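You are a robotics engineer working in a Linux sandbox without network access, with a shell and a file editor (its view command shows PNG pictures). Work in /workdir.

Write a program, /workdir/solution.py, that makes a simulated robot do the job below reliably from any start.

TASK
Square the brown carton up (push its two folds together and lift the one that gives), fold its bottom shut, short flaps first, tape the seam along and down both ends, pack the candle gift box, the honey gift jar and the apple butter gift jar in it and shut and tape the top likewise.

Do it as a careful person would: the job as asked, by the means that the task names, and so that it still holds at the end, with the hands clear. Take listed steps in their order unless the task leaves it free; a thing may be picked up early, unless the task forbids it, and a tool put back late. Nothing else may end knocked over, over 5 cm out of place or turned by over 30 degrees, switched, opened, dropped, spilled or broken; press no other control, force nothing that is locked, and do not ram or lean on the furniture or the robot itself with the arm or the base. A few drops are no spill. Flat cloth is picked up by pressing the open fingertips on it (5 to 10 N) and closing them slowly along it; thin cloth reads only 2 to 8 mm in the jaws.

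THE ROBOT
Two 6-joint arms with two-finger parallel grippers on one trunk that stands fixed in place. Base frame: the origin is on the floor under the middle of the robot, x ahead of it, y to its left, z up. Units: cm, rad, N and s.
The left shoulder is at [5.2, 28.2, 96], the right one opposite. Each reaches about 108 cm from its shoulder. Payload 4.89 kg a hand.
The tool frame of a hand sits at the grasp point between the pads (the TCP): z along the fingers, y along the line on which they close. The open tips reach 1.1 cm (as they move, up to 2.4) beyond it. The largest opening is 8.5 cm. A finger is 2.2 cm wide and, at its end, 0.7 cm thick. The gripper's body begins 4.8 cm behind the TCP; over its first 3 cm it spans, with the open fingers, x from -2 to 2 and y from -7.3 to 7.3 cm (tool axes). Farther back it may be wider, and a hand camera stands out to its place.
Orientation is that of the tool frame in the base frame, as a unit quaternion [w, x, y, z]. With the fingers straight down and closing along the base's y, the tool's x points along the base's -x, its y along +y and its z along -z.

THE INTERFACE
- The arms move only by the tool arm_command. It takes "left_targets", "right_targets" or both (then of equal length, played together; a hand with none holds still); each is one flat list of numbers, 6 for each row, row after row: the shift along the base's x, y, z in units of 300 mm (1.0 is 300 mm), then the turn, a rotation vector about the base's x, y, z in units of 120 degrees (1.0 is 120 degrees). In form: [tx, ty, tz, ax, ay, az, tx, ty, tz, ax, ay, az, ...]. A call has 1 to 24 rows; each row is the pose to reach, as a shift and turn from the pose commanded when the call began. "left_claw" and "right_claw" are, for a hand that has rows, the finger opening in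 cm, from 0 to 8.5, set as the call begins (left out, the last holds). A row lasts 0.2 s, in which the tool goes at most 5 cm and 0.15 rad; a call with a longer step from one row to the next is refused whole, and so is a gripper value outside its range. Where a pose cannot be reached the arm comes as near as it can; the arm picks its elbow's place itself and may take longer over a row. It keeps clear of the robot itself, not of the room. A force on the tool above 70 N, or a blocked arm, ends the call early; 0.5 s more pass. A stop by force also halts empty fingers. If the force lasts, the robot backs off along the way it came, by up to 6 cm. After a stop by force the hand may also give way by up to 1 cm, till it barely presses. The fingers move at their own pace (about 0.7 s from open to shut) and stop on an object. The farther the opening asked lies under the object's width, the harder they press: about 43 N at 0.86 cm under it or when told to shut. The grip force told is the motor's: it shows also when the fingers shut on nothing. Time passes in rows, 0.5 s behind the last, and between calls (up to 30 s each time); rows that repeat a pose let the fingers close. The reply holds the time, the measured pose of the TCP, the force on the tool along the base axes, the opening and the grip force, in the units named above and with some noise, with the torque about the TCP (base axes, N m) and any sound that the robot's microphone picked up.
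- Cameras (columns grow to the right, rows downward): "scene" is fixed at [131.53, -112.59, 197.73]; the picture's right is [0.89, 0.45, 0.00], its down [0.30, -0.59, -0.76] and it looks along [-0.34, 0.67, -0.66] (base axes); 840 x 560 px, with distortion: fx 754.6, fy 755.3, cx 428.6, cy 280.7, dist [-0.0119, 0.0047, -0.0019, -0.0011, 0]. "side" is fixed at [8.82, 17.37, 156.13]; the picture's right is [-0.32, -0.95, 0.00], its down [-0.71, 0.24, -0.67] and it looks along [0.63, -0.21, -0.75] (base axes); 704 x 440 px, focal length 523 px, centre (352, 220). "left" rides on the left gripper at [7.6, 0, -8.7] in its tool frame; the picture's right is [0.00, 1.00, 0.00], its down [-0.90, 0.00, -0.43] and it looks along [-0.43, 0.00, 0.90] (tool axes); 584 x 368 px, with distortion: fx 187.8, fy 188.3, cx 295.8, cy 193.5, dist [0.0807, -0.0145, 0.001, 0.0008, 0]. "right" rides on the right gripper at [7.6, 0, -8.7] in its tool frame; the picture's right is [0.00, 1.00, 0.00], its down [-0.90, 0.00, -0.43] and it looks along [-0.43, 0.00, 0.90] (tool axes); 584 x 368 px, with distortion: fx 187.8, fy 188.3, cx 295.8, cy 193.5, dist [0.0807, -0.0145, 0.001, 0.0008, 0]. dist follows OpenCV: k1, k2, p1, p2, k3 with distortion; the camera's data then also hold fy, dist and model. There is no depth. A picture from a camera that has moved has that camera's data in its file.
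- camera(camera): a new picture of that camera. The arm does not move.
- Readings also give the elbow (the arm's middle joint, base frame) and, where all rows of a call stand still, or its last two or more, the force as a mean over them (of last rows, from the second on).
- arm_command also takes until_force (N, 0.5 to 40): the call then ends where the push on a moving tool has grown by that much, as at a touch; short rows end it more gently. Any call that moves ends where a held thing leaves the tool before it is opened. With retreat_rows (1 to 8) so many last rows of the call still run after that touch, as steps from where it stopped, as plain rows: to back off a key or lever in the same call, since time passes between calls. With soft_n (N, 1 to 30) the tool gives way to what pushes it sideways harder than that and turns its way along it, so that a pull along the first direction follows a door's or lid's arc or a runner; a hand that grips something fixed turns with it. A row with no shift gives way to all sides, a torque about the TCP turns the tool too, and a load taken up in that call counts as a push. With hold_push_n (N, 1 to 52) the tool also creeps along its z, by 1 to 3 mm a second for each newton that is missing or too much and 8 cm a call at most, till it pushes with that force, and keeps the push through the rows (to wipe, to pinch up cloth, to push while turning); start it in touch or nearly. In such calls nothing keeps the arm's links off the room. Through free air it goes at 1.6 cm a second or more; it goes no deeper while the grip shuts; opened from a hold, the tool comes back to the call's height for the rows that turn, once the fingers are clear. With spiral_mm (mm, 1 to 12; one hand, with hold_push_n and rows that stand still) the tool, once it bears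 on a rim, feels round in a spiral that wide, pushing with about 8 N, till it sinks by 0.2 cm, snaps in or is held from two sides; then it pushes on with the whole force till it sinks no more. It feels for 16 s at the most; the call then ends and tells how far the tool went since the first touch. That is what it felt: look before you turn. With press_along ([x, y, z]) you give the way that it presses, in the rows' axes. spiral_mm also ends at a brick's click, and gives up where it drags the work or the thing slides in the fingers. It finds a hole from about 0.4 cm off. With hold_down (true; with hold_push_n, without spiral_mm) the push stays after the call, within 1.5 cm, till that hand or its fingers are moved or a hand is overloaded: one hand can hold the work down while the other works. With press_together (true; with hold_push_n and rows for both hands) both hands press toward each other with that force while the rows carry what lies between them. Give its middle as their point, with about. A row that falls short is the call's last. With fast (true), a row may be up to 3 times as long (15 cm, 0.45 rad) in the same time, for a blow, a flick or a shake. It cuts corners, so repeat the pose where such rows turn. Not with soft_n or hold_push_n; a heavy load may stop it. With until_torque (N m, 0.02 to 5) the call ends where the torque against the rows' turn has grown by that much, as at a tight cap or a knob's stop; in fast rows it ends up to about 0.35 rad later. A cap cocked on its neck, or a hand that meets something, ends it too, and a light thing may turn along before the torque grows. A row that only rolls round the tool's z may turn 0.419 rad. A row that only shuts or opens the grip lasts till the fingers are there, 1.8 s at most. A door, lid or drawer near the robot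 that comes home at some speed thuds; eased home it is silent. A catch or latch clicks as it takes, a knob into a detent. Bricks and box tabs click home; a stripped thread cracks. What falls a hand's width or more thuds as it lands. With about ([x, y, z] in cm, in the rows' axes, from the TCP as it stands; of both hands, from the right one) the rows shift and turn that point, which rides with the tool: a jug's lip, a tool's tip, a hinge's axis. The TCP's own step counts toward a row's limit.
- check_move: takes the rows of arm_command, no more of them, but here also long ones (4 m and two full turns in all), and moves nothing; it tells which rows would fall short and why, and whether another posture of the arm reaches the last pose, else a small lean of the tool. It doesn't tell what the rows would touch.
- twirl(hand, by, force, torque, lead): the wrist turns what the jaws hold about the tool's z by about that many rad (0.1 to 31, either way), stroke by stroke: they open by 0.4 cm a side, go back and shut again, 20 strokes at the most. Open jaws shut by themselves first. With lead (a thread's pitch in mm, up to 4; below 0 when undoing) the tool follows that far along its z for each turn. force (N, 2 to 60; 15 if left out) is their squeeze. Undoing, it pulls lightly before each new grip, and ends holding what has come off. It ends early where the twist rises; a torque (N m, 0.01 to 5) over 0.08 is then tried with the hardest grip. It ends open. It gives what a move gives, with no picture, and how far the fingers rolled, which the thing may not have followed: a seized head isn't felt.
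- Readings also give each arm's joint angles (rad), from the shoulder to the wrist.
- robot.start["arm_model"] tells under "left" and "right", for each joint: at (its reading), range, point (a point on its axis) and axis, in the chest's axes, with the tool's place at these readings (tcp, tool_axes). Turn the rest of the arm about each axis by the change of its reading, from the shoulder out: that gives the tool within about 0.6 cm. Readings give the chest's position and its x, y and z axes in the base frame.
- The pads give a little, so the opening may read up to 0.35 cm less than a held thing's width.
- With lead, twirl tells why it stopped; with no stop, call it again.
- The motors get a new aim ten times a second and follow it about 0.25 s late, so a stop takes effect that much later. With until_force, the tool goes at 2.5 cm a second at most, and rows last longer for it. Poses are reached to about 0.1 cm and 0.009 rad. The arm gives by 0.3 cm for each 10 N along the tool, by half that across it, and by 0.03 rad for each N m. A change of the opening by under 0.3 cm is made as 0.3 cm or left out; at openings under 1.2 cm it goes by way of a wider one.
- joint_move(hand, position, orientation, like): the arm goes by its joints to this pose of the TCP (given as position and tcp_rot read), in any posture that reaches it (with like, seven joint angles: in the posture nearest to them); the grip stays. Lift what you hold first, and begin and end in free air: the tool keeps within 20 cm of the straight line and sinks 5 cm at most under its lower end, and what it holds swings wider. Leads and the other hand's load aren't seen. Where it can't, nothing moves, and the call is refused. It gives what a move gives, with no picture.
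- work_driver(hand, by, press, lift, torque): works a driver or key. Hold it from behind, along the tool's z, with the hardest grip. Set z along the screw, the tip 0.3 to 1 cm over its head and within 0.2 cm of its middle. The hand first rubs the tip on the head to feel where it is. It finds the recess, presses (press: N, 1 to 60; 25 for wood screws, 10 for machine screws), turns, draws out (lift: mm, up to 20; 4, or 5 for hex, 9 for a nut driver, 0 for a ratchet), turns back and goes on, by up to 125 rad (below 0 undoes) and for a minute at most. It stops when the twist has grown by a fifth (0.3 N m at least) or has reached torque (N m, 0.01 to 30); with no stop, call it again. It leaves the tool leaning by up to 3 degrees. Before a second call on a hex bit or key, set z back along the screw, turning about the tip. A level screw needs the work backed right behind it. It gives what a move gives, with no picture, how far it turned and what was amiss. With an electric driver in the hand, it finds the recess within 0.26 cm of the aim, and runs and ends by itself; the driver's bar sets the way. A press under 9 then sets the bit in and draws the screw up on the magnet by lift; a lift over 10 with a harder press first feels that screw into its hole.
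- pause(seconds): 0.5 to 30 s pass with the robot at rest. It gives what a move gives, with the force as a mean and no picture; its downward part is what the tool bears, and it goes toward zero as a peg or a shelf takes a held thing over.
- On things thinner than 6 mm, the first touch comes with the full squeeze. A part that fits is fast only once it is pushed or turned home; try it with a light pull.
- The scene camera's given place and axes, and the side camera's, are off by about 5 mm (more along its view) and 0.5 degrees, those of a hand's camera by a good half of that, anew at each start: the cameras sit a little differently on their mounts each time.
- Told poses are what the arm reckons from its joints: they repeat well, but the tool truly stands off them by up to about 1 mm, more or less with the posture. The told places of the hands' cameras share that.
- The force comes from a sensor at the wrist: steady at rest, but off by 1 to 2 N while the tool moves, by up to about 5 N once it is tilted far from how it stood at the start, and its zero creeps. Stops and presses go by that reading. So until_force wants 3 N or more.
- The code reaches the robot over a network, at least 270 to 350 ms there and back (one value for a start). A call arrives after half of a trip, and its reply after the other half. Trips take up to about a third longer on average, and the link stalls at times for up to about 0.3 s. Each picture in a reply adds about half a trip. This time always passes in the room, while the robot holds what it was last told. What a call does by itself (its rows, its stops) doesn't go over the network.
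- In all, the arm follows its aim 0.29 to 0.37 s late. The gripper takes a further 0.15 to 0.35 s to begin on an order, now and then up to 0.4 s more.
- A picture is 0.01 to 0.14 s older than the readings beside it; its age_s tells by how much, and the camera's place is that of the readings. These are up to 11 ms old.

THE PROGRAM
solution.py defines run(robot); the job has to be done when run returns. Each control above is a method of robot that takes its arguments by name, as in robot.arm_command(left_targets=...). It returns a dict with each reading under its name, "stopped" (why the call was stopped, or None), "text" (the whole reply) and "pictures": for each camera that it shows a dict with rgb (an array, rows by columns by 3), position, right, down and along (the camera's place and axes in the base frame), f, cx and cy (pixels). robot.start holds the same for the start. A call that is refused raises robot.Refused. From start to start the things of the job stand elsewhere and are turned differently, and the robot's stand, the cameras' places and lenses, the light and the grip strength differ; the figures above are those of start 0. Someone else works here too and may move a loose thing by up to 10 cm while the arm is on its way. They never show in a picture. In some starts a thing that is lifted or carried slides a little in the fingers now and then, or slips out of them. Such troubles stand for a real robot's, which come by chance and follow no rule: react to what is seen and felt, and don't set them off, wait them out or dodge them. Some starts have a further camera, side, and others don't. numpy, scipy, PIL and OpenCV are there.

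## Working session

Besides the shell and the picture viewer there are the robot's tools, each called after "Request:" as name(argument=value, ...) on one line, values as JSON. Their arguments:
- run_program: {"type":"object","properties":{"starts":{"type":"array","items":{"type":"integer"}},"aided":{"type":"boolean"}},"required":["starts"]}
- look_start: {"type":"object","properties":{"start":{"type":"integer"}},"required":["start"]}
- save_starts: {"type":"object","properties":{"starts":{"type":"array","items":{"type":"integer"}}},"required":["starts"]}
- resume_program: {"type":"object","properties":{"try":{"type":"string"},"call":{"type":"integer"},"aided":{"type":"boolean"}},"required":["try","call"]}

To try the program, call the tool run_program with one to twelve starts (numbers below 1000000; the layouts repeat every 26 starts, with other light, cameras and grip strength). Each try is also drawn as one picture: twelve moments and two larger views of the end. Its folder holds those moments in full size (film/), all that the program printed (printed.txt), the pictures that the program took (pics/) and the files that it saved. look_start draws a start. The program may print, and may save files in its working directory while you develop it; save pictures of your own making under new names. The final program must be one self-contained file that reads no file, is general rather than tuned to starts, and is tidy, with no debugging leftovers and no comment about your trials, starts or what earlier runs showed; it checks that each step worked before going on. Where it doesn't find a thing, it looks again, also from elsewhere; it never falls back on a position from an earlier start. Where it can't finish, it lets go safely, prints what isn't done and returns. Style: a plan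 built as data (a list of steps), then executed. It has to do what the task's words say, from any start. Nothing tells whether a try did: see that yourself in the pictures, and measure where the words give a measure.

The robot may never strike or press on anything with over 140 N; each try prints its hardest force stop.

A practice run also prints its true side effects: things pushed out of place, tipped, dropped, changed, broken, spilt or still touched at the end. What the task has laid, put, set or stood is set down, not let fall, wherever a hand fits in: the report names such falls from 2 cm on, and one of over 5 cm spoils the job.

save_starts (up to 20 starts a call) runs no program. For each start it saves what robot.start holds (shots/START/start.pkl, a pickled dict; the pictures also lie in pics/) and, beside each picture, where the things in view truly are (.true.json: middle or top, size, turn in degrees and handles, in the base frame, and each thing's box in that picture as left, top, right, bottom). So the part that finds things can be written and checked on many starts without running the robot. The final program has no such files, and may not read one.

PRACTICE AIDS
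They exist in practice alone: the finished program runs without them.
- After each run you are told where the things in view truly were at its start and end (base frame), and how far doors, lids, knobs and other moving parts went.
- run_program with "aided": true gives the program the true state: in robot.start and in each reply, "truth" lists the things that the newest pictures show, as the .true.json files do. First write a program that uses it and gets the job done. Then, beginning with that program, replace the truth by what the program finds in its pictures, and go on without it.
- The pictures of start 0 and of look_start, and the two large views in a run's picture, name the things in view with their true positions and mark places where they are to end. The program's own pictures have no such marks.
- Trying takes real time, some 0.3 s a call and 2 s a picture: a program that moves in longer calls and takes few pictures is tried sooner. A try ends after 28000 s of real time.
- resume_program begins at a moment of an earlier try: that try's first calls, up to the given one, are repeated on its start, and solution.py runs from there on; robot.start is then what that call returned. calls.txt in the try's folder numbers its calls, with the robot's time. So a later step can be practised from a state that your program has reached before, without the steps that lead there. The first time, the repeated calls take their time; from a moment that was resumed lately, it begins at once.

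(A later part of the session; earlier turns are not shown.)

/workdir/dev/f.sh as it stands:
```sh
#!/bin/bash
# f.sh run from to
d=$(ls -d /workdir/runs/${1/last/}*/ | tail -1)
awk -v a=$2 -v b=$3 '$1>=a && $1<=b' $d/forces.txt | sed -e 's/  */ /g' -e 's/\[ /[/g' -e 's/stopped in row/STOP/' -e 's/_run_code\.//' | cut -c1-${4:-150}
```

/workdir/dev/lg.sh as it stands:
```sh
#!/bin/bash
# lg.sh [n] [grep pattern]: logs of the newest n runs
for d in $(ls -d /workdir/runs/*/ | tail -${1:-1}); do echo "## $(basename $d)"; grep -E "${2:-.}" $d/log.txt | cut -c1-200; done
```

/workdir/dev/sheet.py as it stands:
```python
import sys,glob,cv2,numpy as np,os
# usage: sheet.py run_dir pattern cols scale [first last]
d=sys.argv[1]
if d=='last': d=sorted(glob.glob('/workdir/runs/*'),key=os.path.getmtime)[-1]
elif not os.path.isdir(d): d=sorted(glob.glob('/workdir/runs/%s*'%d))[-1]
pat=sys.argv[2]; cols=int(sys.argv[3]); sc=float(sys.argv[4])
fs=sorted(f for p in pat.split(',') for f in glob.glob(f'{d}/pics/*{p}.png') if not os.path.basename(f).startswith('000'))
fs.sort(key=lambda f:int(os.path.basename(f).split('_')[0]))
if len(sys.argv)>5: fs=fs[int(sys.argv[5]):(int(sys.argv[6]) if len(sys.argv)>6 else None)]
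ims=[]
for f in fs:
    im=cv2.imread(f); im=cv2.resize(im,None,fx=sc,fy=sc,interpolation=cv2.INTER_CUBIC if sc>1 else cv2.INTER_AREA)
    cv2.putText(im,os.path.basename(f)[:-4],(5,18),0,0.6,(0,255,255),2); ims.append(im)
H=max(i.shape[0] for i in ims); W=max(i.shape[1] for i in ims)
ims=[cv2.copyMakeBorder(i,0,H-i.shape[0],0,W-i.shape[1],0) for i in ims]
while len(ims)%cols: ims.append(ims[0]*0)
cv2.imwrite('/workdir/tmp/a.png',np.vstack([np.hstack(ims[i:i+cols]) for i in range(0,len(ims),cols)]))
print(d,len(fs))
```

```bash
cd /workdir; dev/lg.sh 4 | cut -c1-160
```

```text
## 052_start0
== find the things call 0 t 0
   see 10 flat 82.4 -9.5 -45  s0.84 err -0.1 -0.6 0
   see 10 tape g 102.7 -41.5 54  s0.45 
   see 10 candle 64.2 23.0 67  s0.41 err -0.4 0.1 -1
   see 10 honey  105.1 -29.2 0  s0.23 err -45.8 28.9 0
   see 10 apple  46.4 17.1 0  s0.51 err -0.1 -0.1 0
   seek 10 apple butter gift jar True
== choose where to work call 10 t 10
   square 78 -12 -45 m3.9 work 67 -6 -42 m4.2
== clear the way call 10 t 10
clear the way: a pose is out of reach
   !! 12 attempt2.let_go ['right hand out of reach, approached as far as the arm can: row 7 (row 7: joint 3 at its end (1 is at the shoul']
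clear the way: a pose is out of reach
   !! 14 attempt2.let_go ['right hand out of reach, approached as far as the arm can: row 1 (row 1: joint 3 at its end (1 is at the shoul']
y", line 1288, in pick
    spot = self.eyes.inspect(lambda match: {hand: moved(self.best_grasp(hand, kind, match.spot), UP * 10)}, kind, tolerance=2.0).spot
           ~~~~~~~~~~~~~~~~~^^^^^^^^^^^^^^^^^^^^^^^^^^^^^^^^^^^^^^^^^^^^^^^^^^^^^^^^^^^^^^^^^^^^^^^^^^^^^^^^^^^^^^^^^^^^^^^^^^^^
  File "solution.py", line 817, in inspect
    self.arms.travel(goals, dict.fromkeys(goals, 8.5))
    ~~~~~~~~~~~~~~~~^^^^^^^^^^^^^^^^^^^^^^^^^^^^^^^^^^
  File "solution.py", line 406, in travel
    raise Trouble('a pose is out of reach')
<run_path>.Trouble: a pose is out of reach
During handling of the above exception, another exception occurred:
Traceback (most recent call last):
  File "solution.py", line 1641, in run
    try: _run(Spy(robot))
         ~~~~^^^^^^^^^^^^
  File "solution.py", line 1546, in run
    if not job.attempt(step):
           ~~~~~~~~~~~^^^^^^
  File "solution.py", line 1667, in attempt2
    return _attempt2(s, step)
  File "solution.py", line 1632, in attempt
    return _attempt(s, step)
  File "solution.py", line 1538, in attempt
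    self.let_go()
    ~~~~~~~~~~~^^
  File "solution.py", line 1527, in let_go
    self.arms.move(lifted(self.arms.aim, 10), step=1.5)
    ~~~~~~~~~~~~~~^^^^^^^^^^^^^^^^^^^^^^^^^^^^^^^^^^^^^
  File "solution.py", line 349, in move
    return self.play(paths, claws, until)
           ~~~~~~~~~^^^^^^^^^^^^^^^^^^^^^
  File "solution.py", line 337, in play
    raise Trouble('a pose was out of reach')
<run_path>.Trouble: a pose was out of reach
## 052_start13
== find the things call 0 t 0
   see 10 flat 36.2 -62.3 -90  s0.73 err -0.1 0.1 -0
   see 10 tape g 39.3 -97.4 21  s0.50 
   see 10 candle 60.1 -20.8 88  s0.38 err -0.2 -0.1 0
   see 10 honey  47.2 -32.3 0  s0.58 err 0.1 -0.2 0
   see 10 apple  38.6 -28.4 0  s0.73 err 0.1 -0.1 0
   seek 10 apple butter gift jar True
== choose where to work call 10 t 11
   square 39 -58 -89 m3.9 work 49 -32 -45 m3.9
== clear the way call 10 t 11
   see 13 candle 60.2 -20.9 88  s0.51 err -0.1 0.0 0
   see 24 candle 70.1 -12.0 150  s0.48 err -0.2 0.1 0
   see 27 apple  38.8 -28.5 0  s0.85 err -0.0 -0.0 0
clear the way: the apple butter gift jar is no longer between the fingers
   see 35 apple  39.1 -36.9 0  s0.76 err -0.1 0.1 0
   seek 35 apple butter gift jar True
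   see 37 apple  39.0 -36.8 0  s0.81 err 0.0 -0.0 0
   see 49 apple  38.0 -2.1 0  s0.83 err 0.1 -0.0 0
   see 52 honey  47.4 -32.4 0  s0.70 err 0.0 -0.1 0
   see 63 honey  55.9 -3.9 0  s0.73 err 0.2 -0.2 0
== square the carton call 63 t 121
   see 67 flat 36.4 -62.2 -89  s0.73 err -0.0 -0.1 -1
   see 70 flat 36.4 -62.2 -89  s0.74 err -0.0 -0.1 -1
   see 78 flat 38.7 -58.5 -89  s0.82 err 0.0 -0.1 -1
   see 98 tube 37.9 -48.0 -89 [90] s0.61 err -0.0 0.2 0 wall 89.5
== turn it bottom up call 98 t 225
   see 101 tube 37.9 -48.0 -88 [90] s0.62 err 0.0 0.2 -0 wall 89.5
   !! 107 turn.carry ['right hand out of reach, approached as far as the arm can: row 9 (row 9: joint 6 at its end (1 is at the shoul']
turn it bottom up: a pose was out of reach
   !! 109 inspect.travel ['heard: thud']
   see 112 tube 38.7 -44.3 -73 [87] s0.66 err -0.0 0.1 0 wall 86.2
   see 115 tube 38.5 -44.0 -71 [86] s0.65 err 0.3 0.2 -2 wall 86.2
   !! 119 carry.approach ['left hand out of reach, approached as far as the arm can: row 5 (row 5: the arm would meet the other arm; shor']
turn it bottom up: a pose was out of reach
   !! 120 attempt2.let_go ['left hand out of reach, approached as far as the arm can: row 1 (row 1: the arm would meet the other arm; shor', 'right hand out of 
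^^^^^^^^^^^^^^^^^^^^^^^^^^^^^^^
  File "solution.py", line 1189, in carry
    self.arms.approach(poses(0, 3.0))
    ~~~~~~~~~~~~~~~~~~^^^^^^^^^^^^^^^
  File "solution.py", line 362, in approach
    if self.move(*stations, step=0.5, turn=0.04, until=7.0):
       ~~~~~~~~~^^^^^^^^^^^^^^^^^^^^^^^^^^^^^^^^^^^^^^^^^^^
  File "solution.py", line 349, in move
    return self.play(paths, claws, until)
           ~~~~~~~~~^^^^^^^^^^^^^^^^^^^^^
  File "solution.py", line 337, in play
    raise Trouble('a pose was out of reach')
<run_path>.Trouble: a pose was out of reach
During handling of the above exception, another exception occurred:
Traceback (most recent call last):
  File "solution.py", line 1641, in run
    try: _run(Spy(robot))
         ~~~~^^^^^^^^^^^^
  File "solution.py", line 1546, in run
    if not job.attempt(step):
           ~~~~~~~~~~~^^^^^^
  File "solution.py", line 1667, in attempt2
    return _attempt2(s, step)
  File "solution.py", line 1632, in attempt
    return _attempt(s, step)
  File "solution.py", line 1538, in attempt
    self.let_go()
    ~~~~~~~~~~~^^
  File "solution.py", line 1527, in let_go
    self.arms.move(lifted(self.arms.aim, 10), step=1.5)
    ~~~~~~~~~~~~~~^^^^^^^^^^^^^^^^^^^^^^^^^^^^^^^^^^^^^
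  File "solution.py", line 349, in move
    return self.play(paths, claws, until)
           ~~~~~~~~~^^^^^^^^^^^^^^^^^^^^^
  File "solution.py", line 337, in play
    raise Trouble('a pose was out of reach')
<run_path>.Trouble: a pose was out of reach
## 052_start14
== find the things call 0 t 0
   see 10 flat 81.6 -11.1 32  s0.82 err -0.1 -0.3 0
   see 10 tape g 104.3 -36.2 74  s0.49 err -0.3 -0.9 1
   see 10 candle 68.1 13.9 100  s0.47 err -0.3 -0.1 0
   see 10 honey  37.5 12.3 0  s0.57 err 0.2 -0.3 0
   see 10 apple  59.6 -4.0 0  s0.55 err 0.3 -0.2 0
   seek 10 apple butter gift jar True
== choose where to work call 10 t 12
   square 74 -10 -45 m4.6 work 68 -6 -42 m4.1
== clear the way call 10 t 12
   see 13 candle 68.5 14.0 100  s0.48 err -0.3 0.3 -0
   see 24 candle 60.2 26.3 0  s0.54 err 0.2 -0.3 0
   see 27 apple  59.9 -3.8 0  s0.84 err 0.0 -0.4 0
   see 38 apple  80.0 18.2 0  s0.84 err 0.1 -0.4 0
== square the carton call 38 t 80
   see 41 flat 81.9 -11.0 32  s0.90 err -0.4 -0.3 -0
   see 44 flat 81.9 -11.0 32  s0.90 err -0.4 -0.3 -0
   see 52 flat 73.6 -10.1 -5  s0.87 err 0.5 -0.1 0
   see 60 flat 74.6 -10.4 -46  s0.89 err 0.3 -0.0 0
   see 80 tube 67.7 -3.1 -46 [92] s0.75 err 0.1 -0.2 -0 wall 91.0
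== turn it bottom up call 80 t 208
   see 83 tube 67.6 -3.1 -45 [92] s0.75 err 0.1 -0.2 -1 wall 91.0
   see 93 botup 67.6 -6.1 -43 [0, 0, 2, 2] s0.79 err 0.2 -0.2 1 [0, 0, 0, 0]
== fold the short bottom flaps call 93 t 239
   see 96 botup 67.6 -6.1 -43 [0, 0, 1, 2] s0.78 err 0.2 -0.3 1 [0, 0, 0, 0]
== fold the long bottom flaps call 103 t 284
   see 106 botup 67.3 -5.7 -43 [90, 90, 1, 2] s0.80 err 0.1 -0.3 0 [88, 95, 0, 0]
== tape the bottom call 113 t 335
   see 116 botup 67.5 -5.5 -42 [44, 74, 55, 55] s0.81 err 0.0 -0.2 -0 [88, 95, 53, 53]
   see 118 tape g 104.6 -36.2 73  s0.58 err -0.3 -0.6 2
   see 128 tape g 104.7 -36.6 74  s0.58 err -0.3 -0.7 2
   see 130 tape g 104.7 -36.6 74  s0.58 err -0.3 -0.7 2
   see 140 tape g 104.8 -37.0 76  s0.58 err -0.2 -0.6 1
   see 142 tape g 104.9 -37.0 76  s0.58 err -0.3 -0.6 1
   see 152 tape g 105.0 -37.4 77  s0.58 err -0.2 -0.7 2
   see 154 tape g 105.0 -37.4 77  s0.58 err -0.3 -0.7 2
   see 164 tape g 105.2 -37.7 79  s0.57 err -0.3 -0.6 2
   see 166 tape g 105.2 -37.7 79  s0.58 err -0.3 -0.6 2
   see 176 tape g 105.4 -38.2 82  s0.57 err -0.2 -0.5 1
   see 178 tape g 105.4 -38.1 82  s0.58 err -0.3 -0.5 1
tape the bottom: the tape gun does not come within reach
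   see 189 botup 67.5 -5.5 -42 [40, 90, 56, 55] s0.81 err 0.0 -0.2 -0 [88, 95, 53, 53]
   see 191 tape g 105.6 -38.6 84  s0.57 err -0.3 -0.5 1
   see 193 tape g 105.6 -38.6 84  s0.58 err -0.3 -0.5 1
   see 203 tape g 105.8 -39.0 86  s0.57 err -0.3 -0.7 2
   see 205 tape g 105.8 -39.0 86  s0.58 err -0.3 -0.7 2
   see 215 tape g 106.0 -39.4 87  s0.56 err -0.2 -0.6 2
   see 217 tape g 106.0 -39.4 87  s0.59 err -0.2 -0.6 2
   seek 228 tape gun False
   seek 235 tape gun False
   seek 238 tape gun False
   seek 245 tape gun False
   seek 248 tape gun False
   seek 255 tape gun False
   seek 258 tape gun False
   seek 265 tape gun False
tape the bottom: the tape gun is not to be seen as it should be
   !! 266 attempt2.let_go ['right hand out of reach, approached as far as the arm can: row 5 (row 5: joint 3 at its end (1 is at the shoul']
olution.py", line 1534, in attempt
    step.do()
    ~~~~~~~^^
  File "solution.py", line 1481, in tape
    self.take()
    ~~~~~~~~~^^
  File "solution.py", line 1398, in take
    spot = self.eyes.inspect(lambda match: {'right': overlook('right', match.spot.at(8), 28)}, GUN).spot
           ~~~~~~~~~~~~~~~~~^^^^^^^^^^^^^^^^^^^^^^^^^^^^^^^^^^^^^^^^^^^^^^^^^^^^^^^^^^^^^^^^^^^^^^^
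  File "solution.py", line 826, in inspect
    raise Trouble(f'the {kinds[0].name} is not to be seen as it should be')
<run_path>.Trouble: the tape gun is not to be seen as it should be
During handling of the above exception, another exception occurred:
Traceback (most recent call last):
  File "solution.py", line 1641, in run
    try: _run(Spy(robot))
         ~~~~^^^^^^^^^^^^
  File "solution.py", line 1546, in run
    if not job.attempt(step):
           ~~~~~~~~~~~^^^^^^
  File "solution.py", line 1667, in attempt2
    return _attempt2(s, step)
  File "solution.py", line 1632, in attempt
    return _attempt(s, step)
  File "solution.py", line 1538, in attempt
    self.let_go()
    ~~~~~~~~~~~^^
  File "solution.py", line 1527, in let_go
    self.arms.move(lifted(self.arms.aim, 10), step=1.5)
    ~~~~~~~~~~~~~~^^^^^^^^^^^^^^^^^^^^^^^^^^^^^^^^^^^^^
  File "solution.py", line 349, in move
    return self.play(paths, claws, until)
           ~~~~~~~~~^^^^^^^^^^^^^^^^^^^^^
  File "solution.py", line 337, in play
    raise Trouble('a pose was out of reach')
<run_path>.Trouble: a pose was out of reach
## 052_start9
== find the things call 0 t 0
   see 10 flat 77.5 -11.8 -29  s0.85 err 0.0 -0.1 -0
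   see 10 tape g 116.2 -42.2 68  s0.56 
   see 10 candle 86.2 10.6 22  s0.40 err -0.2 -0.2 -0
   see 10 honey  64.1 12.9 0  s0.67 err 0.1 -0.1 0
   see 10 apple  54.2 17.3 0  s0.64 err 0.2 -0.0 0
   seek 10 apple butter gift jar True
== choose where to work call 10 t 11
   square 77 -12 -42 m4.0 work 67 -6 -45 m3.7
== clear the way call 10 t 11
   see 13 apple  54.3 17.3 0  s0.85 err 0.1 -0.0 0
   see 24 apple  56.0 23.9 0  s0.85 err 0.1 0.1 0
   see 27 candle 86.4 10.5 21  s0.51 err -0.3 -0.0 -0
   see 39 candle 74.2 28.0 -0  s0.53 err 0.1 0.0 0
   see 42 honey  64.1 12.9 0  s0.71 err 0.1 -0.1 0
   see 53 honey  82.0 16.0 0  s0.72 err 0.2 0.0 0
== square the carton call 53 t 104
   see 56 flat 77.6 -11.8 -29  s0.85 err -0.1 -0.1 -0
   see 59 flat 77.5 -11.8 -29  s0.85 err -0.0 -0.1 -0
   see 67 flat 77.6 -11.7 -42  s0.88 err 0.0 -0.2 13
   see 87 tube 69.9 -4.7 -42 [89] s0.72 err 3.1 -2.0 12 wall 89.7
== turn it bottom up call 87 t 203
   see 90 tube 69.9 -4.5 -41 [88] s0.71 err 3.2 -2.1 12 wall 89.7
   see 100 botup 67.0 -6.3 -46 [0, 30, 0, 0] s0.71 err -0.0 0.0 -0 [0, 0, 0, 0]
== fold the short bottom flaps call 100 t 233
   see 103 botup 67.0 -6.3 -46 [0, 32, 0, 0] s0.72 err -0.0 0.0 -0 [0, 0, 0, 0]
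== fold the long bottom flaps call 110 t 277
   see 113 botup 67.2 -6.4 -46 [90, 90, 0, -1] s0.72 err 0.0 0.0 -0 [92, 89, 0, 0]
== tape the bottom call 121 t 329
   see 125 botup 67.2 -6.4 -45 [90, 73, 54, 56] s0.74 err 0.0 -0.1 -1 [92, 89, 53, 53]
   see 127 tape g 116.1 -42.2 68  s0.74 err -0.3 -0.3 2
   see 137 tape g 106.2 -43.2 20  s0.76 err -0.0 -0.2 1
   see 139 tape g 106.4 -43.1 20  s0.71 err -0.2 -0.2 1
   see 146 botup 67.2 -6.5 -45 [90, 89, 56, 54] s0.74 err -0.0 0.0 -1 [92, 89, 53, 53]
   !! 195 tape.lay_strip ['heard: snap']
   !! 199 tape.lay_strip ['heard: thud', 'stopped in row 6 (right hand): the held thing left the tool; the commanded pose is now the measured one']
tape the bottom: the right hand lost what it held
   see 205 botup 77.9 -17.0 -48 [90, 62, 90, 90] s0.53 err 6.5 -0.1 -12 [92, 90, 90, 90]
   see 208 botup 82.5 -21.9 -59 [90, 78, 80, 82] s0.74 err -0.2 -0.3 -2 [92, 90, 90, 90]
   see 211 botup 82.2 -21.9 -60 [90, 38, 64, 82] s0.66 err -0.0 -0.1 -1 [92, 90, 90, 90]
   see 221 botup 67.0 -6.0 -45 [90, 78, 87, 86] s0.75 err 0.2 -0.2 -1 [92, 90, 90, 90]
   seek 224 tape gun False
   seek 231 tape gun False
   seek 234 tape gun False
   seek 241 tape gun False
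   seek 244 tape gun False
   seek 251 tape gun False
   seek 254 tape gun False
   seek 261 tape gun False
tape the bottom: the tape gun is not to be seen as it should be
   !! 262 attempt2.let_go ['right hand out of reach, approached as far as the arm can: row 7 (row 7: joint 3 at its end (1 is at the shoul']
olution.py", line 1534, in attempt
    step.do()
    ~~~~~~~^^
  File "solution.py", line 1481, in tape
    self.take()
    ~~~~~~~~~^^
  File "solution.py", line 1398, in take
    spot = self.eyes.inspect(lambda match: {'right': overlook('right', match.spot.at(8), 28)}, GUN).spot
           ~~~~~~~~~~~~~~~~~^^^^^^^^^^^^^^^^^^^^^^^^^^^^^^^^^^^^^^^^^^^^^^^^^^^^^^^^^^^^^^^^^^^^^^^
  File "solution.py", line 826, in inspect
    raise Trouble(f'the {kinds[0].name} is not to be seen as it should be')
<run_path>.Trouble: the tape gun is not to be seen as it should be
During handling of the above exception, another exception occurred:
Traceback (most recent call last):
  File "solution.py", line 1641, in run
    try: _run(Spy(robot))
         ~~~~^^^^^^^^^^^^
  File "solution.py", line 1546, in run
    if not job.attempt(step):
           ~~~~~~~~~~~^^^^^^
  File "solution.py", line 1667, in attempt2
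    return _attempt2(s, step)
  File "solution.py", line 1632, in attempt
    return _attempt(s, step)
  File "solution.py", line 1538, in attempt
    self.let_go()
    ~~~~~~~~~~~^^
  File "solution.py", line 1527, in let_go
    self.arms.move(lifted(self.arms.aim, 10), step=1.5)
    ~~~~~~~~~~~~~~^^^^^^^^^^^^^^^^^^^^^^^^^^^^^^^^^^^^^
  File "solution.py", line 349, in move
    return self.play(paths, claws, until)
           ~~~~~~~~~^^^^^^^^^^^^^^^^^^^^^
  File "solution.py", line 337, in play
    raise Trouble('a pose was out of reach')
<run_path>.Trouble: a pose was out of reach
```

```bash
cd /workdir; python3 dev/sheet.py runs/052_start0 left,right,scene 3 0.9; cp tmp/a.png tmp/b.png; dev/f.sh 052_start14 116 142 170; python3 dev/sheet.py runs/052_start14 right 3 0.9 -26 -20
```

```text
runs/052_start0 8
117 347 inspect.travel l [-19.6 0.3 30. ] F[-2 -2 1] w8.5 g0 r [41. 6.9 19.5] F[-1 1 -1] w8.5 g0 
119 354 drag.travel l [-19.6 0.3 30. ] F[-2 -2 1] w8.5 g0 r [47.7 -3.1 15. ] F[0 1 -1] w0.0 g19 
120 355 drag.travel l [-19.6 0.3 30. ] F[-2 -2 1] w8.5 g0 r [47.7 -3.1 15. ] F[0 1 -1] w0.0 g20 
121 357 take.drag l [-19.6 0.3 30. ] F[-2 -1 1] w8.5 g0 r [48.9 -2.5 9.2] F[0 1 0] w0.0 g20 
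122 361 drag.feel l [-19.6 0.3 30. ] F[-2 -2 1] w8.5 g0 r [49. -2.5 6.1] F[-1 2 2] w0.0 g19 STOP 14 (right hand): the force on the tool change
123 362 take.drag l [-19.7 0.3 30.1] F[-2 -2 1] w8.5 g0 r [48.9 -2.6 5.9] F[0 0 6] w0.0 g20 
124 366 take.drag l [-19.6 0.3 30. ] F[-2 -2 1] w8.5 g0 r [42.4 -5.1 5.6] F[0 1 -1] w0.0 g20 
125 368 take.drag l [-19.6 0.3 30. ] F[-2 -1 1] w8.5 g0 r [41.7 -5.5 13.4] F[-1 1 -2] w0.0 g19 
126 374 inspect.travel l [-19.6 0.3 30. ] F[-2 -2 1] w8.5 g0 r [40.9 5.6 19.3] F[0 1 -2] w8.5 g0 
127 375 inspect.travel l [-19.6 0.3 30. ] F[-2 -2 1] w8.5 g0 r [40.9 5.6 19.3] F[0 1 -2] w8.5 g0 
129 377 inspect.travel l [-19.6 0.3 30. ] F[-2 -1 1] w8.5 g0 r [41.5 6.8 19.5] F[0 1 -1] w8.5 g0 
131 384 drag.travel l [-19.6 0.3 30. ] F[-2 -2 1] w8.5 g0 r [48.2 -3.3 15. ] F[-1 1 -1] w0.0 g27 
132 385 drag.travel l [-19.6 0.3 30. ] F[-2 -1 1] w8.5 g0 r [48.2 -3.2 15. ] F[0 1 -1] w0.0 g27 
133 387 take.drag l [-19.6 0.3 30. ] F[-2 -1 1] w8.5 g0 r [49.4 -2.7 9.2] F[0 1 0] w0.0 g27 
134 391 drag.feel l [-19.6 0.3 30. ] F[-2 -1 1] w8.5 g0 r [49.4 -2.7 6. ] F[0 1 2] w0.0 g27 STOP 14 (right hand): the force on the tool change
135 392 take.drag l [-19.7 0.3 30.1] F[-2 -1 1] w8.5 g0 r [49.4 -2.7 5.9] F[-1 0 7] w0.0 g27 
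136 395 take.drag l [-19.6 0.3 30. ] F[-2 -2 1] w8.5 g0 r [42.9 -5.3 5.5] F[1 1 -1] w0.0 g27 
137 398 take.drag l [-19.6 0.3 30. ] F[-2 -1 0] w8.5 g0 r [42.3 -5.6 13.4] F[0 1 -1] w0.0 g27 
138 404 inspect.travel l [-19.6 0.3 30. ] F[-2 -1 1] w8.5 g0 r [41.1 5.6 19.5] F[0 1 -2] w8.5 g0 
139 405 inspect.travel l [-19.6 0.3 30. ] F[-2 -1 1] w8.5 g0 r [41.2 5.5 19.4] F[0 1 -2] w8.5 g0 
141 407 inspect.travel l [-19.6 0.3 30. ] F[-2 -1 1] w8.5 g0 r [41.6 6.5 19.5] F[0 1 -1] w8.5 g0 
runs/052_start14 6
```

View /workdir/tmp/b.png

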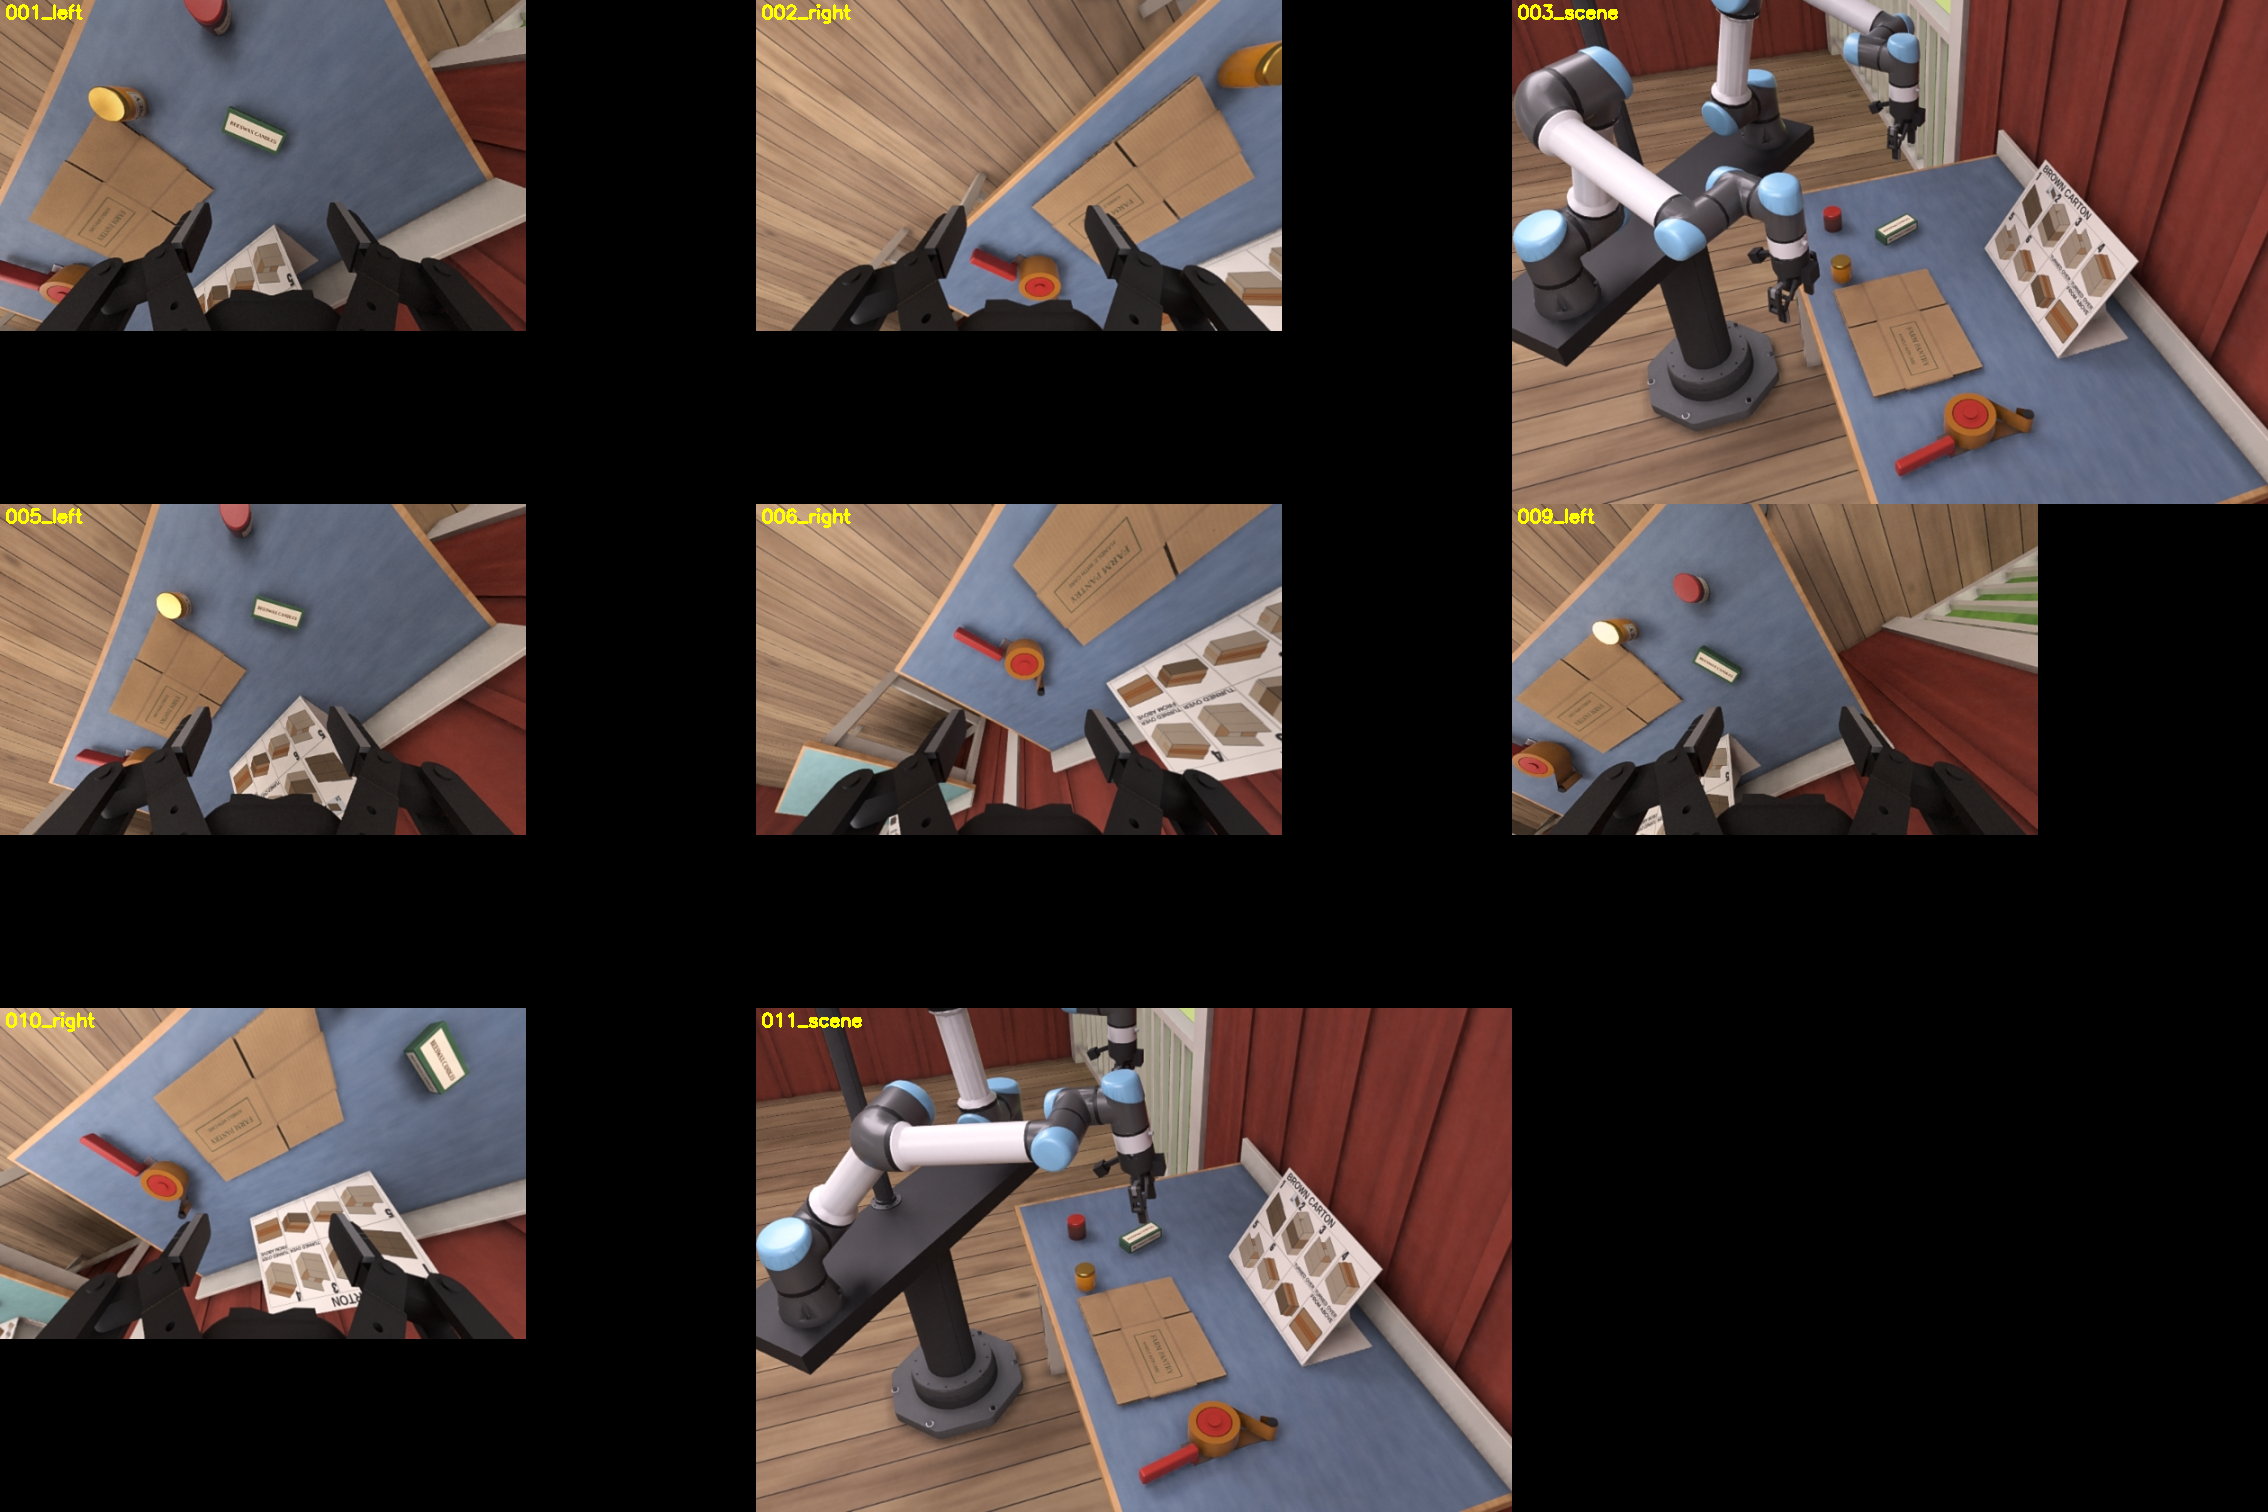

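View /workdir/runs/052_start14/film.png

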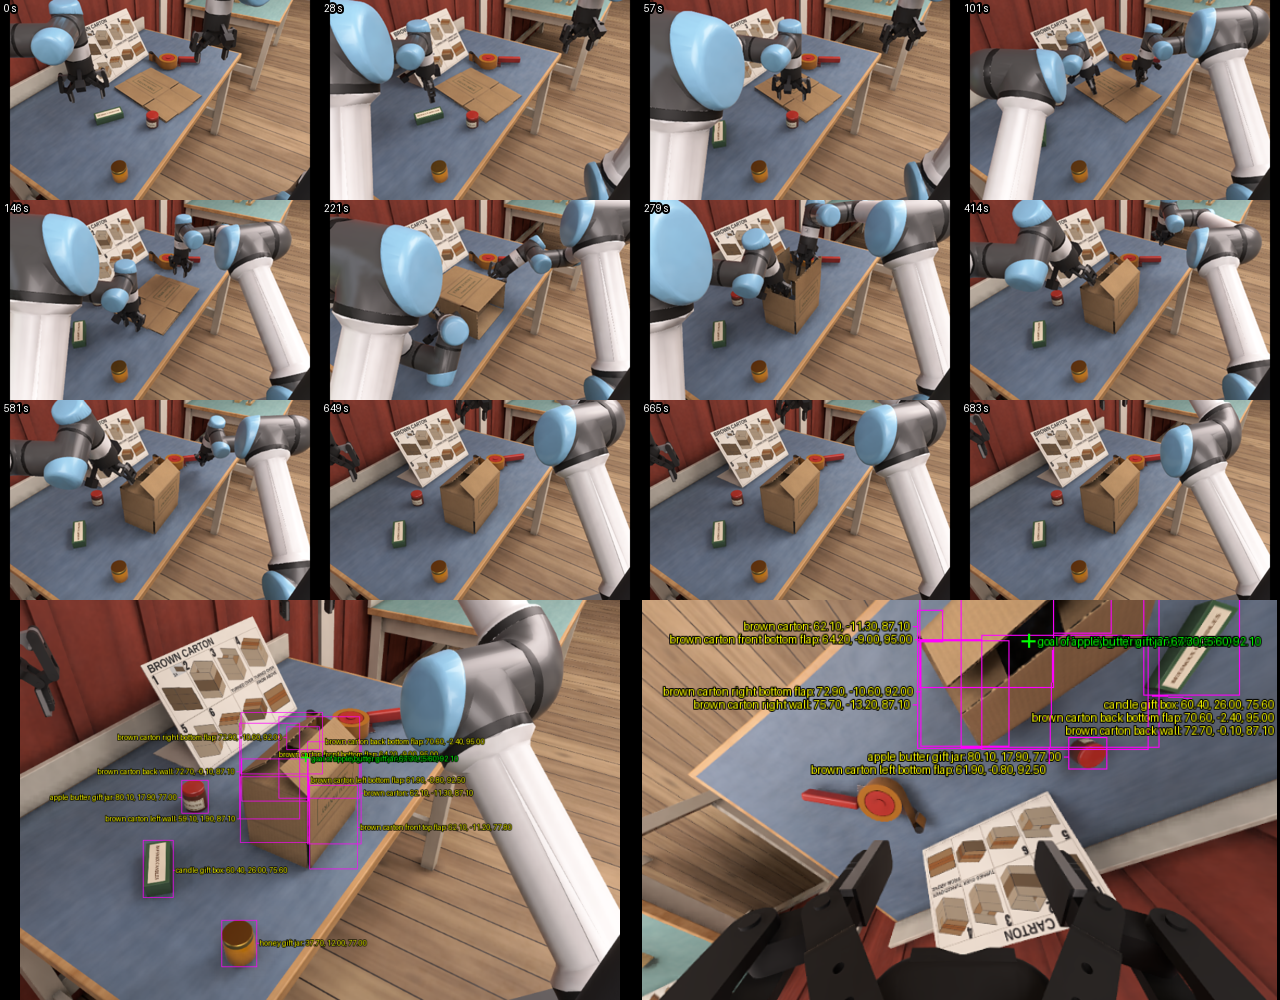

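```bash
cd /workdir; dev/f.sh 052_start9 126 146 170; dev/f.sh 052_start9 192 204 170; ls runs/052_start14/pics | tr '\n' ' ' | cut -c1-900; cat tmp/t3.py
```

```text
126 342 inspect.travel l [-18.7 -0.1 30.1] F[-1 0 2] w8.5 g0 r [49.5 9.7 17. ] F[1 -1 0] w8.5 g0 
128 348 drag.travel l [-18.7 -0. 30.1] F[-1 0 2] w8.5 g0 r [58.6 0.3 12.9] F[2 -1 1] w0.0 g27 
129 350 drag.travel l [-18.7 -0.1 30.1] F[-1 0 2] w8.5 g0 r [58.6 0.4 12.9] F[2 -1 1] w0.0 g26 
130 351 take.drag l [-18.7 -0. 30.1] F[-1 0 1] w8.5 g0 r [60.7 2.9 8.7] F[2 -2 1] w0.0 g26 
131 355 drag.feel l [-18.7 -0.1 30.1] F[-1 -1 2] w8.5 g0 r [60.8 2.8 5.8] F[3 -2 3] w0.0 g26 STOP 14 (right hand): the force on the tool change
132 356 take.drag l [-18.7 -0.1 30.1] F[-1 -1 2] w8.5 g0 r [60.8 2.8 5.7] F[3 -3 6] w0.0 g26 
133 362 take.drag l [-18.7 -0. 30.1] F[-1 -1 2] w8.5 g0 r [50.1 -4.5 5.6] F[4 1 7] w0.0 g27 
134 364 take.drag l [-18.7 -0. 30.1] F[-1 0 2] w8.5 g0 r [49. -5.9 12.3] F[2 -2 0] w0.0 g26 
135 369 inspect.travel l [-18.7 -0. 30.1] F[-1 -1 2] w8.5 g0 r [50.4 4.8 18.4] F[1 0 0] w8.5 g0 
136 371 inspect.travel l [-18.7 -0. 30.1] F[-1 -1 2] w8.5 g0 r [50.4 4.8 18.4] F[1 0 0] w8.5 g0 
138 377 inspect.travel l [-18.7 -0.1 30.1] F[-1 -1 2] w8.5 g0 r [54.5 2.7 14.4] F[1 -1 0] w8.5 g0 
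140 379 tape.take l [-18.7 -0. 30.1] F[-1 -1 2] w8.5 g0 r [54.5 2.8 9.5] F[1 -1 1] w6.0 g0 
141 382 take.approach l [-18.7 -0. 30.1] F[-1 0 1] w8.5 g0 r [55.4 4.8 3.3] F[2 -1 0] w6.0 g0 
142 385 take.grip l [-18.7 -0. 30.1] F[-1 0 2] w8.5 g0 r [55.4 4.8 3.3] F[1 0 -1] w2.2 g36 
144 387 tape.take l [-18.6 -0. 30.1] F[-1 0 2] w8.5 g0 r [55.3 4.7 7.3] F[0 0 -5] w2.2 g36 
145 388 inspect.travel l [-18.6 -0.3 29.9] F[-1 0 2] w8.5 g0 r [55.3 4.7 7.3] F[1 -1 -5] w2.2 g36 
192 491 tape.lay_strip l [-5. 7.2 20.8] F[0 0 23] w0.0 g27 r [-24.3 -0.8 28.7] F[-3 -1 -4] w2.2 g36 
193 492 tape.lay_strip l [-5. 7.2 20.8] F[1 0 23] w0.0 g27 r [-23.8 -0.9 29. ] F[-3 -1 -4] w2.2 g36 
194 494 tape.lay_strip l [-5. 7.2 20.8] F[1 0 23] w0.0 g27 r [-23.1 -0.8 29.4] F[-3 -1 -5] w2.2 g36 
195 495 tape.lay_strip l [-5. 7.2 20.8] F[1 0 23] w0.0 g27 r [-22.9 -0.9 29.6] F[-3 0 -4] w2.2 g36 heard: snap
196 497 tape.lay_strip l [-5. 7.2 20.8] F[1 0 23] w0.0 g27 r [-26.7 -0.8 29.7] F[2 0 -4] w2.2 g36 
197 498 tape.lay_strip l [-5. 7.1 23.8] F[2 0 2] w0.0 g27 r [-26.7 -0.8 29.6] F[2 -1 -4] w2.2 g36 
198 500 tape.lay_strip l [-5.1 19.1 30. ] F[2 0 2] w0.0 g27 r [-26.7 -0.8 29.7] F[2 0 -4] w2.2 g36 
199 502 tape.lay_strip l [-5.1 19.1 29.9] F[2 1 2] w0.0 g27 r [-23.2 -0.7 41.1] F[1 0 0] w0.0 g29 STOP 6 (right hand): the held thing left the tool;heard: thud
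200 505 attempt2.let_go l [-5.1 19.1 39.9] F[2 1 2] w0.0 g27 r [-23.3 -0.7 51.1] F[1 0 0] w0.0 g30 
201 511 inspect.travel l [-5.1 19.1 39.9] F[2 1 2] w8.5 g0 r [14.2 -3.5 37.8] F[-1 0 -2] w8.5 g0 
202 516 inspect.travel l [-18.5 -0.3 32.5] F[-1 0 2] w8.5 g0 r [17.8 -3. 32.6] F[0 1 -2] w8.5 g0 
203 518 inspect.travel l [-18.6 -0.4 29.8] F[-1 0 2] w8.5 g0 r [18.3 -2. 29.8] F[-1 1 -2] w8.5 g0 
000_left.json 000_left.png 000_right.json 000_right.png 000_scene.json 000_scene.png 000_side.json 000_side.png 001_left.json 001_left.png 002_right.json 002_right.png 003_scene.json 003_scene.png 006_left.json 006_left.png 007_right.json 007_right.png 010_left.json 010_left.png 011_right.json 011_right.png 012_scene.json 012_scene.png 017_left.json 017_left.png 021_left.json 021_left.png 031_left.json 031_left.png 035_left.json 035_left.png 039_left.json 039_left.png 049_left.json 049_left.png 052_left.json 052_left.png 053_right.json 053_right.png 055_left.json 055_left.png 056_right.json 056_right.png 067_left.json 067_left.png 068_right.json 068_right.png 078_left.json 078_left.png 079_right.json 079_right.png 104_left.json 104_left.png 105_right.json 105_right.png 107_left.json 107_left.png 108_right.json 108_right.png 119_left.json 119_left.png 120_right.json 120_right.png 122_left
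from sol import *
import pickle,time,json,glob,sys
def truth(s):
    T={}
    for f in glob.glob(f'../shots/{s}/pics/*.true.json'):
        d=json.load(open(f))
        for t in (d['things'] if isinstance(d,dict) else d): T[t['name']]=t
    return T
if __name__=='__main__':
  for s in range(26):
    d=pickle.load(open(f'../shots/{s}/start.pkl','rb')); b=Bench(); T=truth(s)
    t=time.time(); views=[View(p,b,1.0 if c in HANDS else 0.4) for c,p in d['pictures'].items() if c!='side']
    b.find_top(views); allowed=b.inset>-1; out=[]
    for kind in (FLAT,GUN,CANDLES,HONEY,APPLE_BUTTER):
        m=search(views,kind,allowed)
        if m.sound: allowed=allowed&~b.footprint(extent(m))
        tr=T.get('brown carton' if kind is FLAT else kind.name)
        if tr:
            p=m.spot.p
            if kind is FLAT and abs(wrap(m.spot.yaw-tr['yaw']))>90: p=m.spot.at(15)
            e='%.1f/%.0f'%(norm(p[:2]-tr['centre'][:2]),wrap(m.spot.yaw-tr['yaw'],180) if kind.period else 0)
        else: e='(%.0f %.0f %.0f)'%(*m.spot.p[:2],wrap(m.spot.yaw))
        out.append('%s %.2f%s'%(e,m.score,'' if m.sound else '!'))
    print(s,' | '.join(out),'%.1fs'%(time.time()-t))
```

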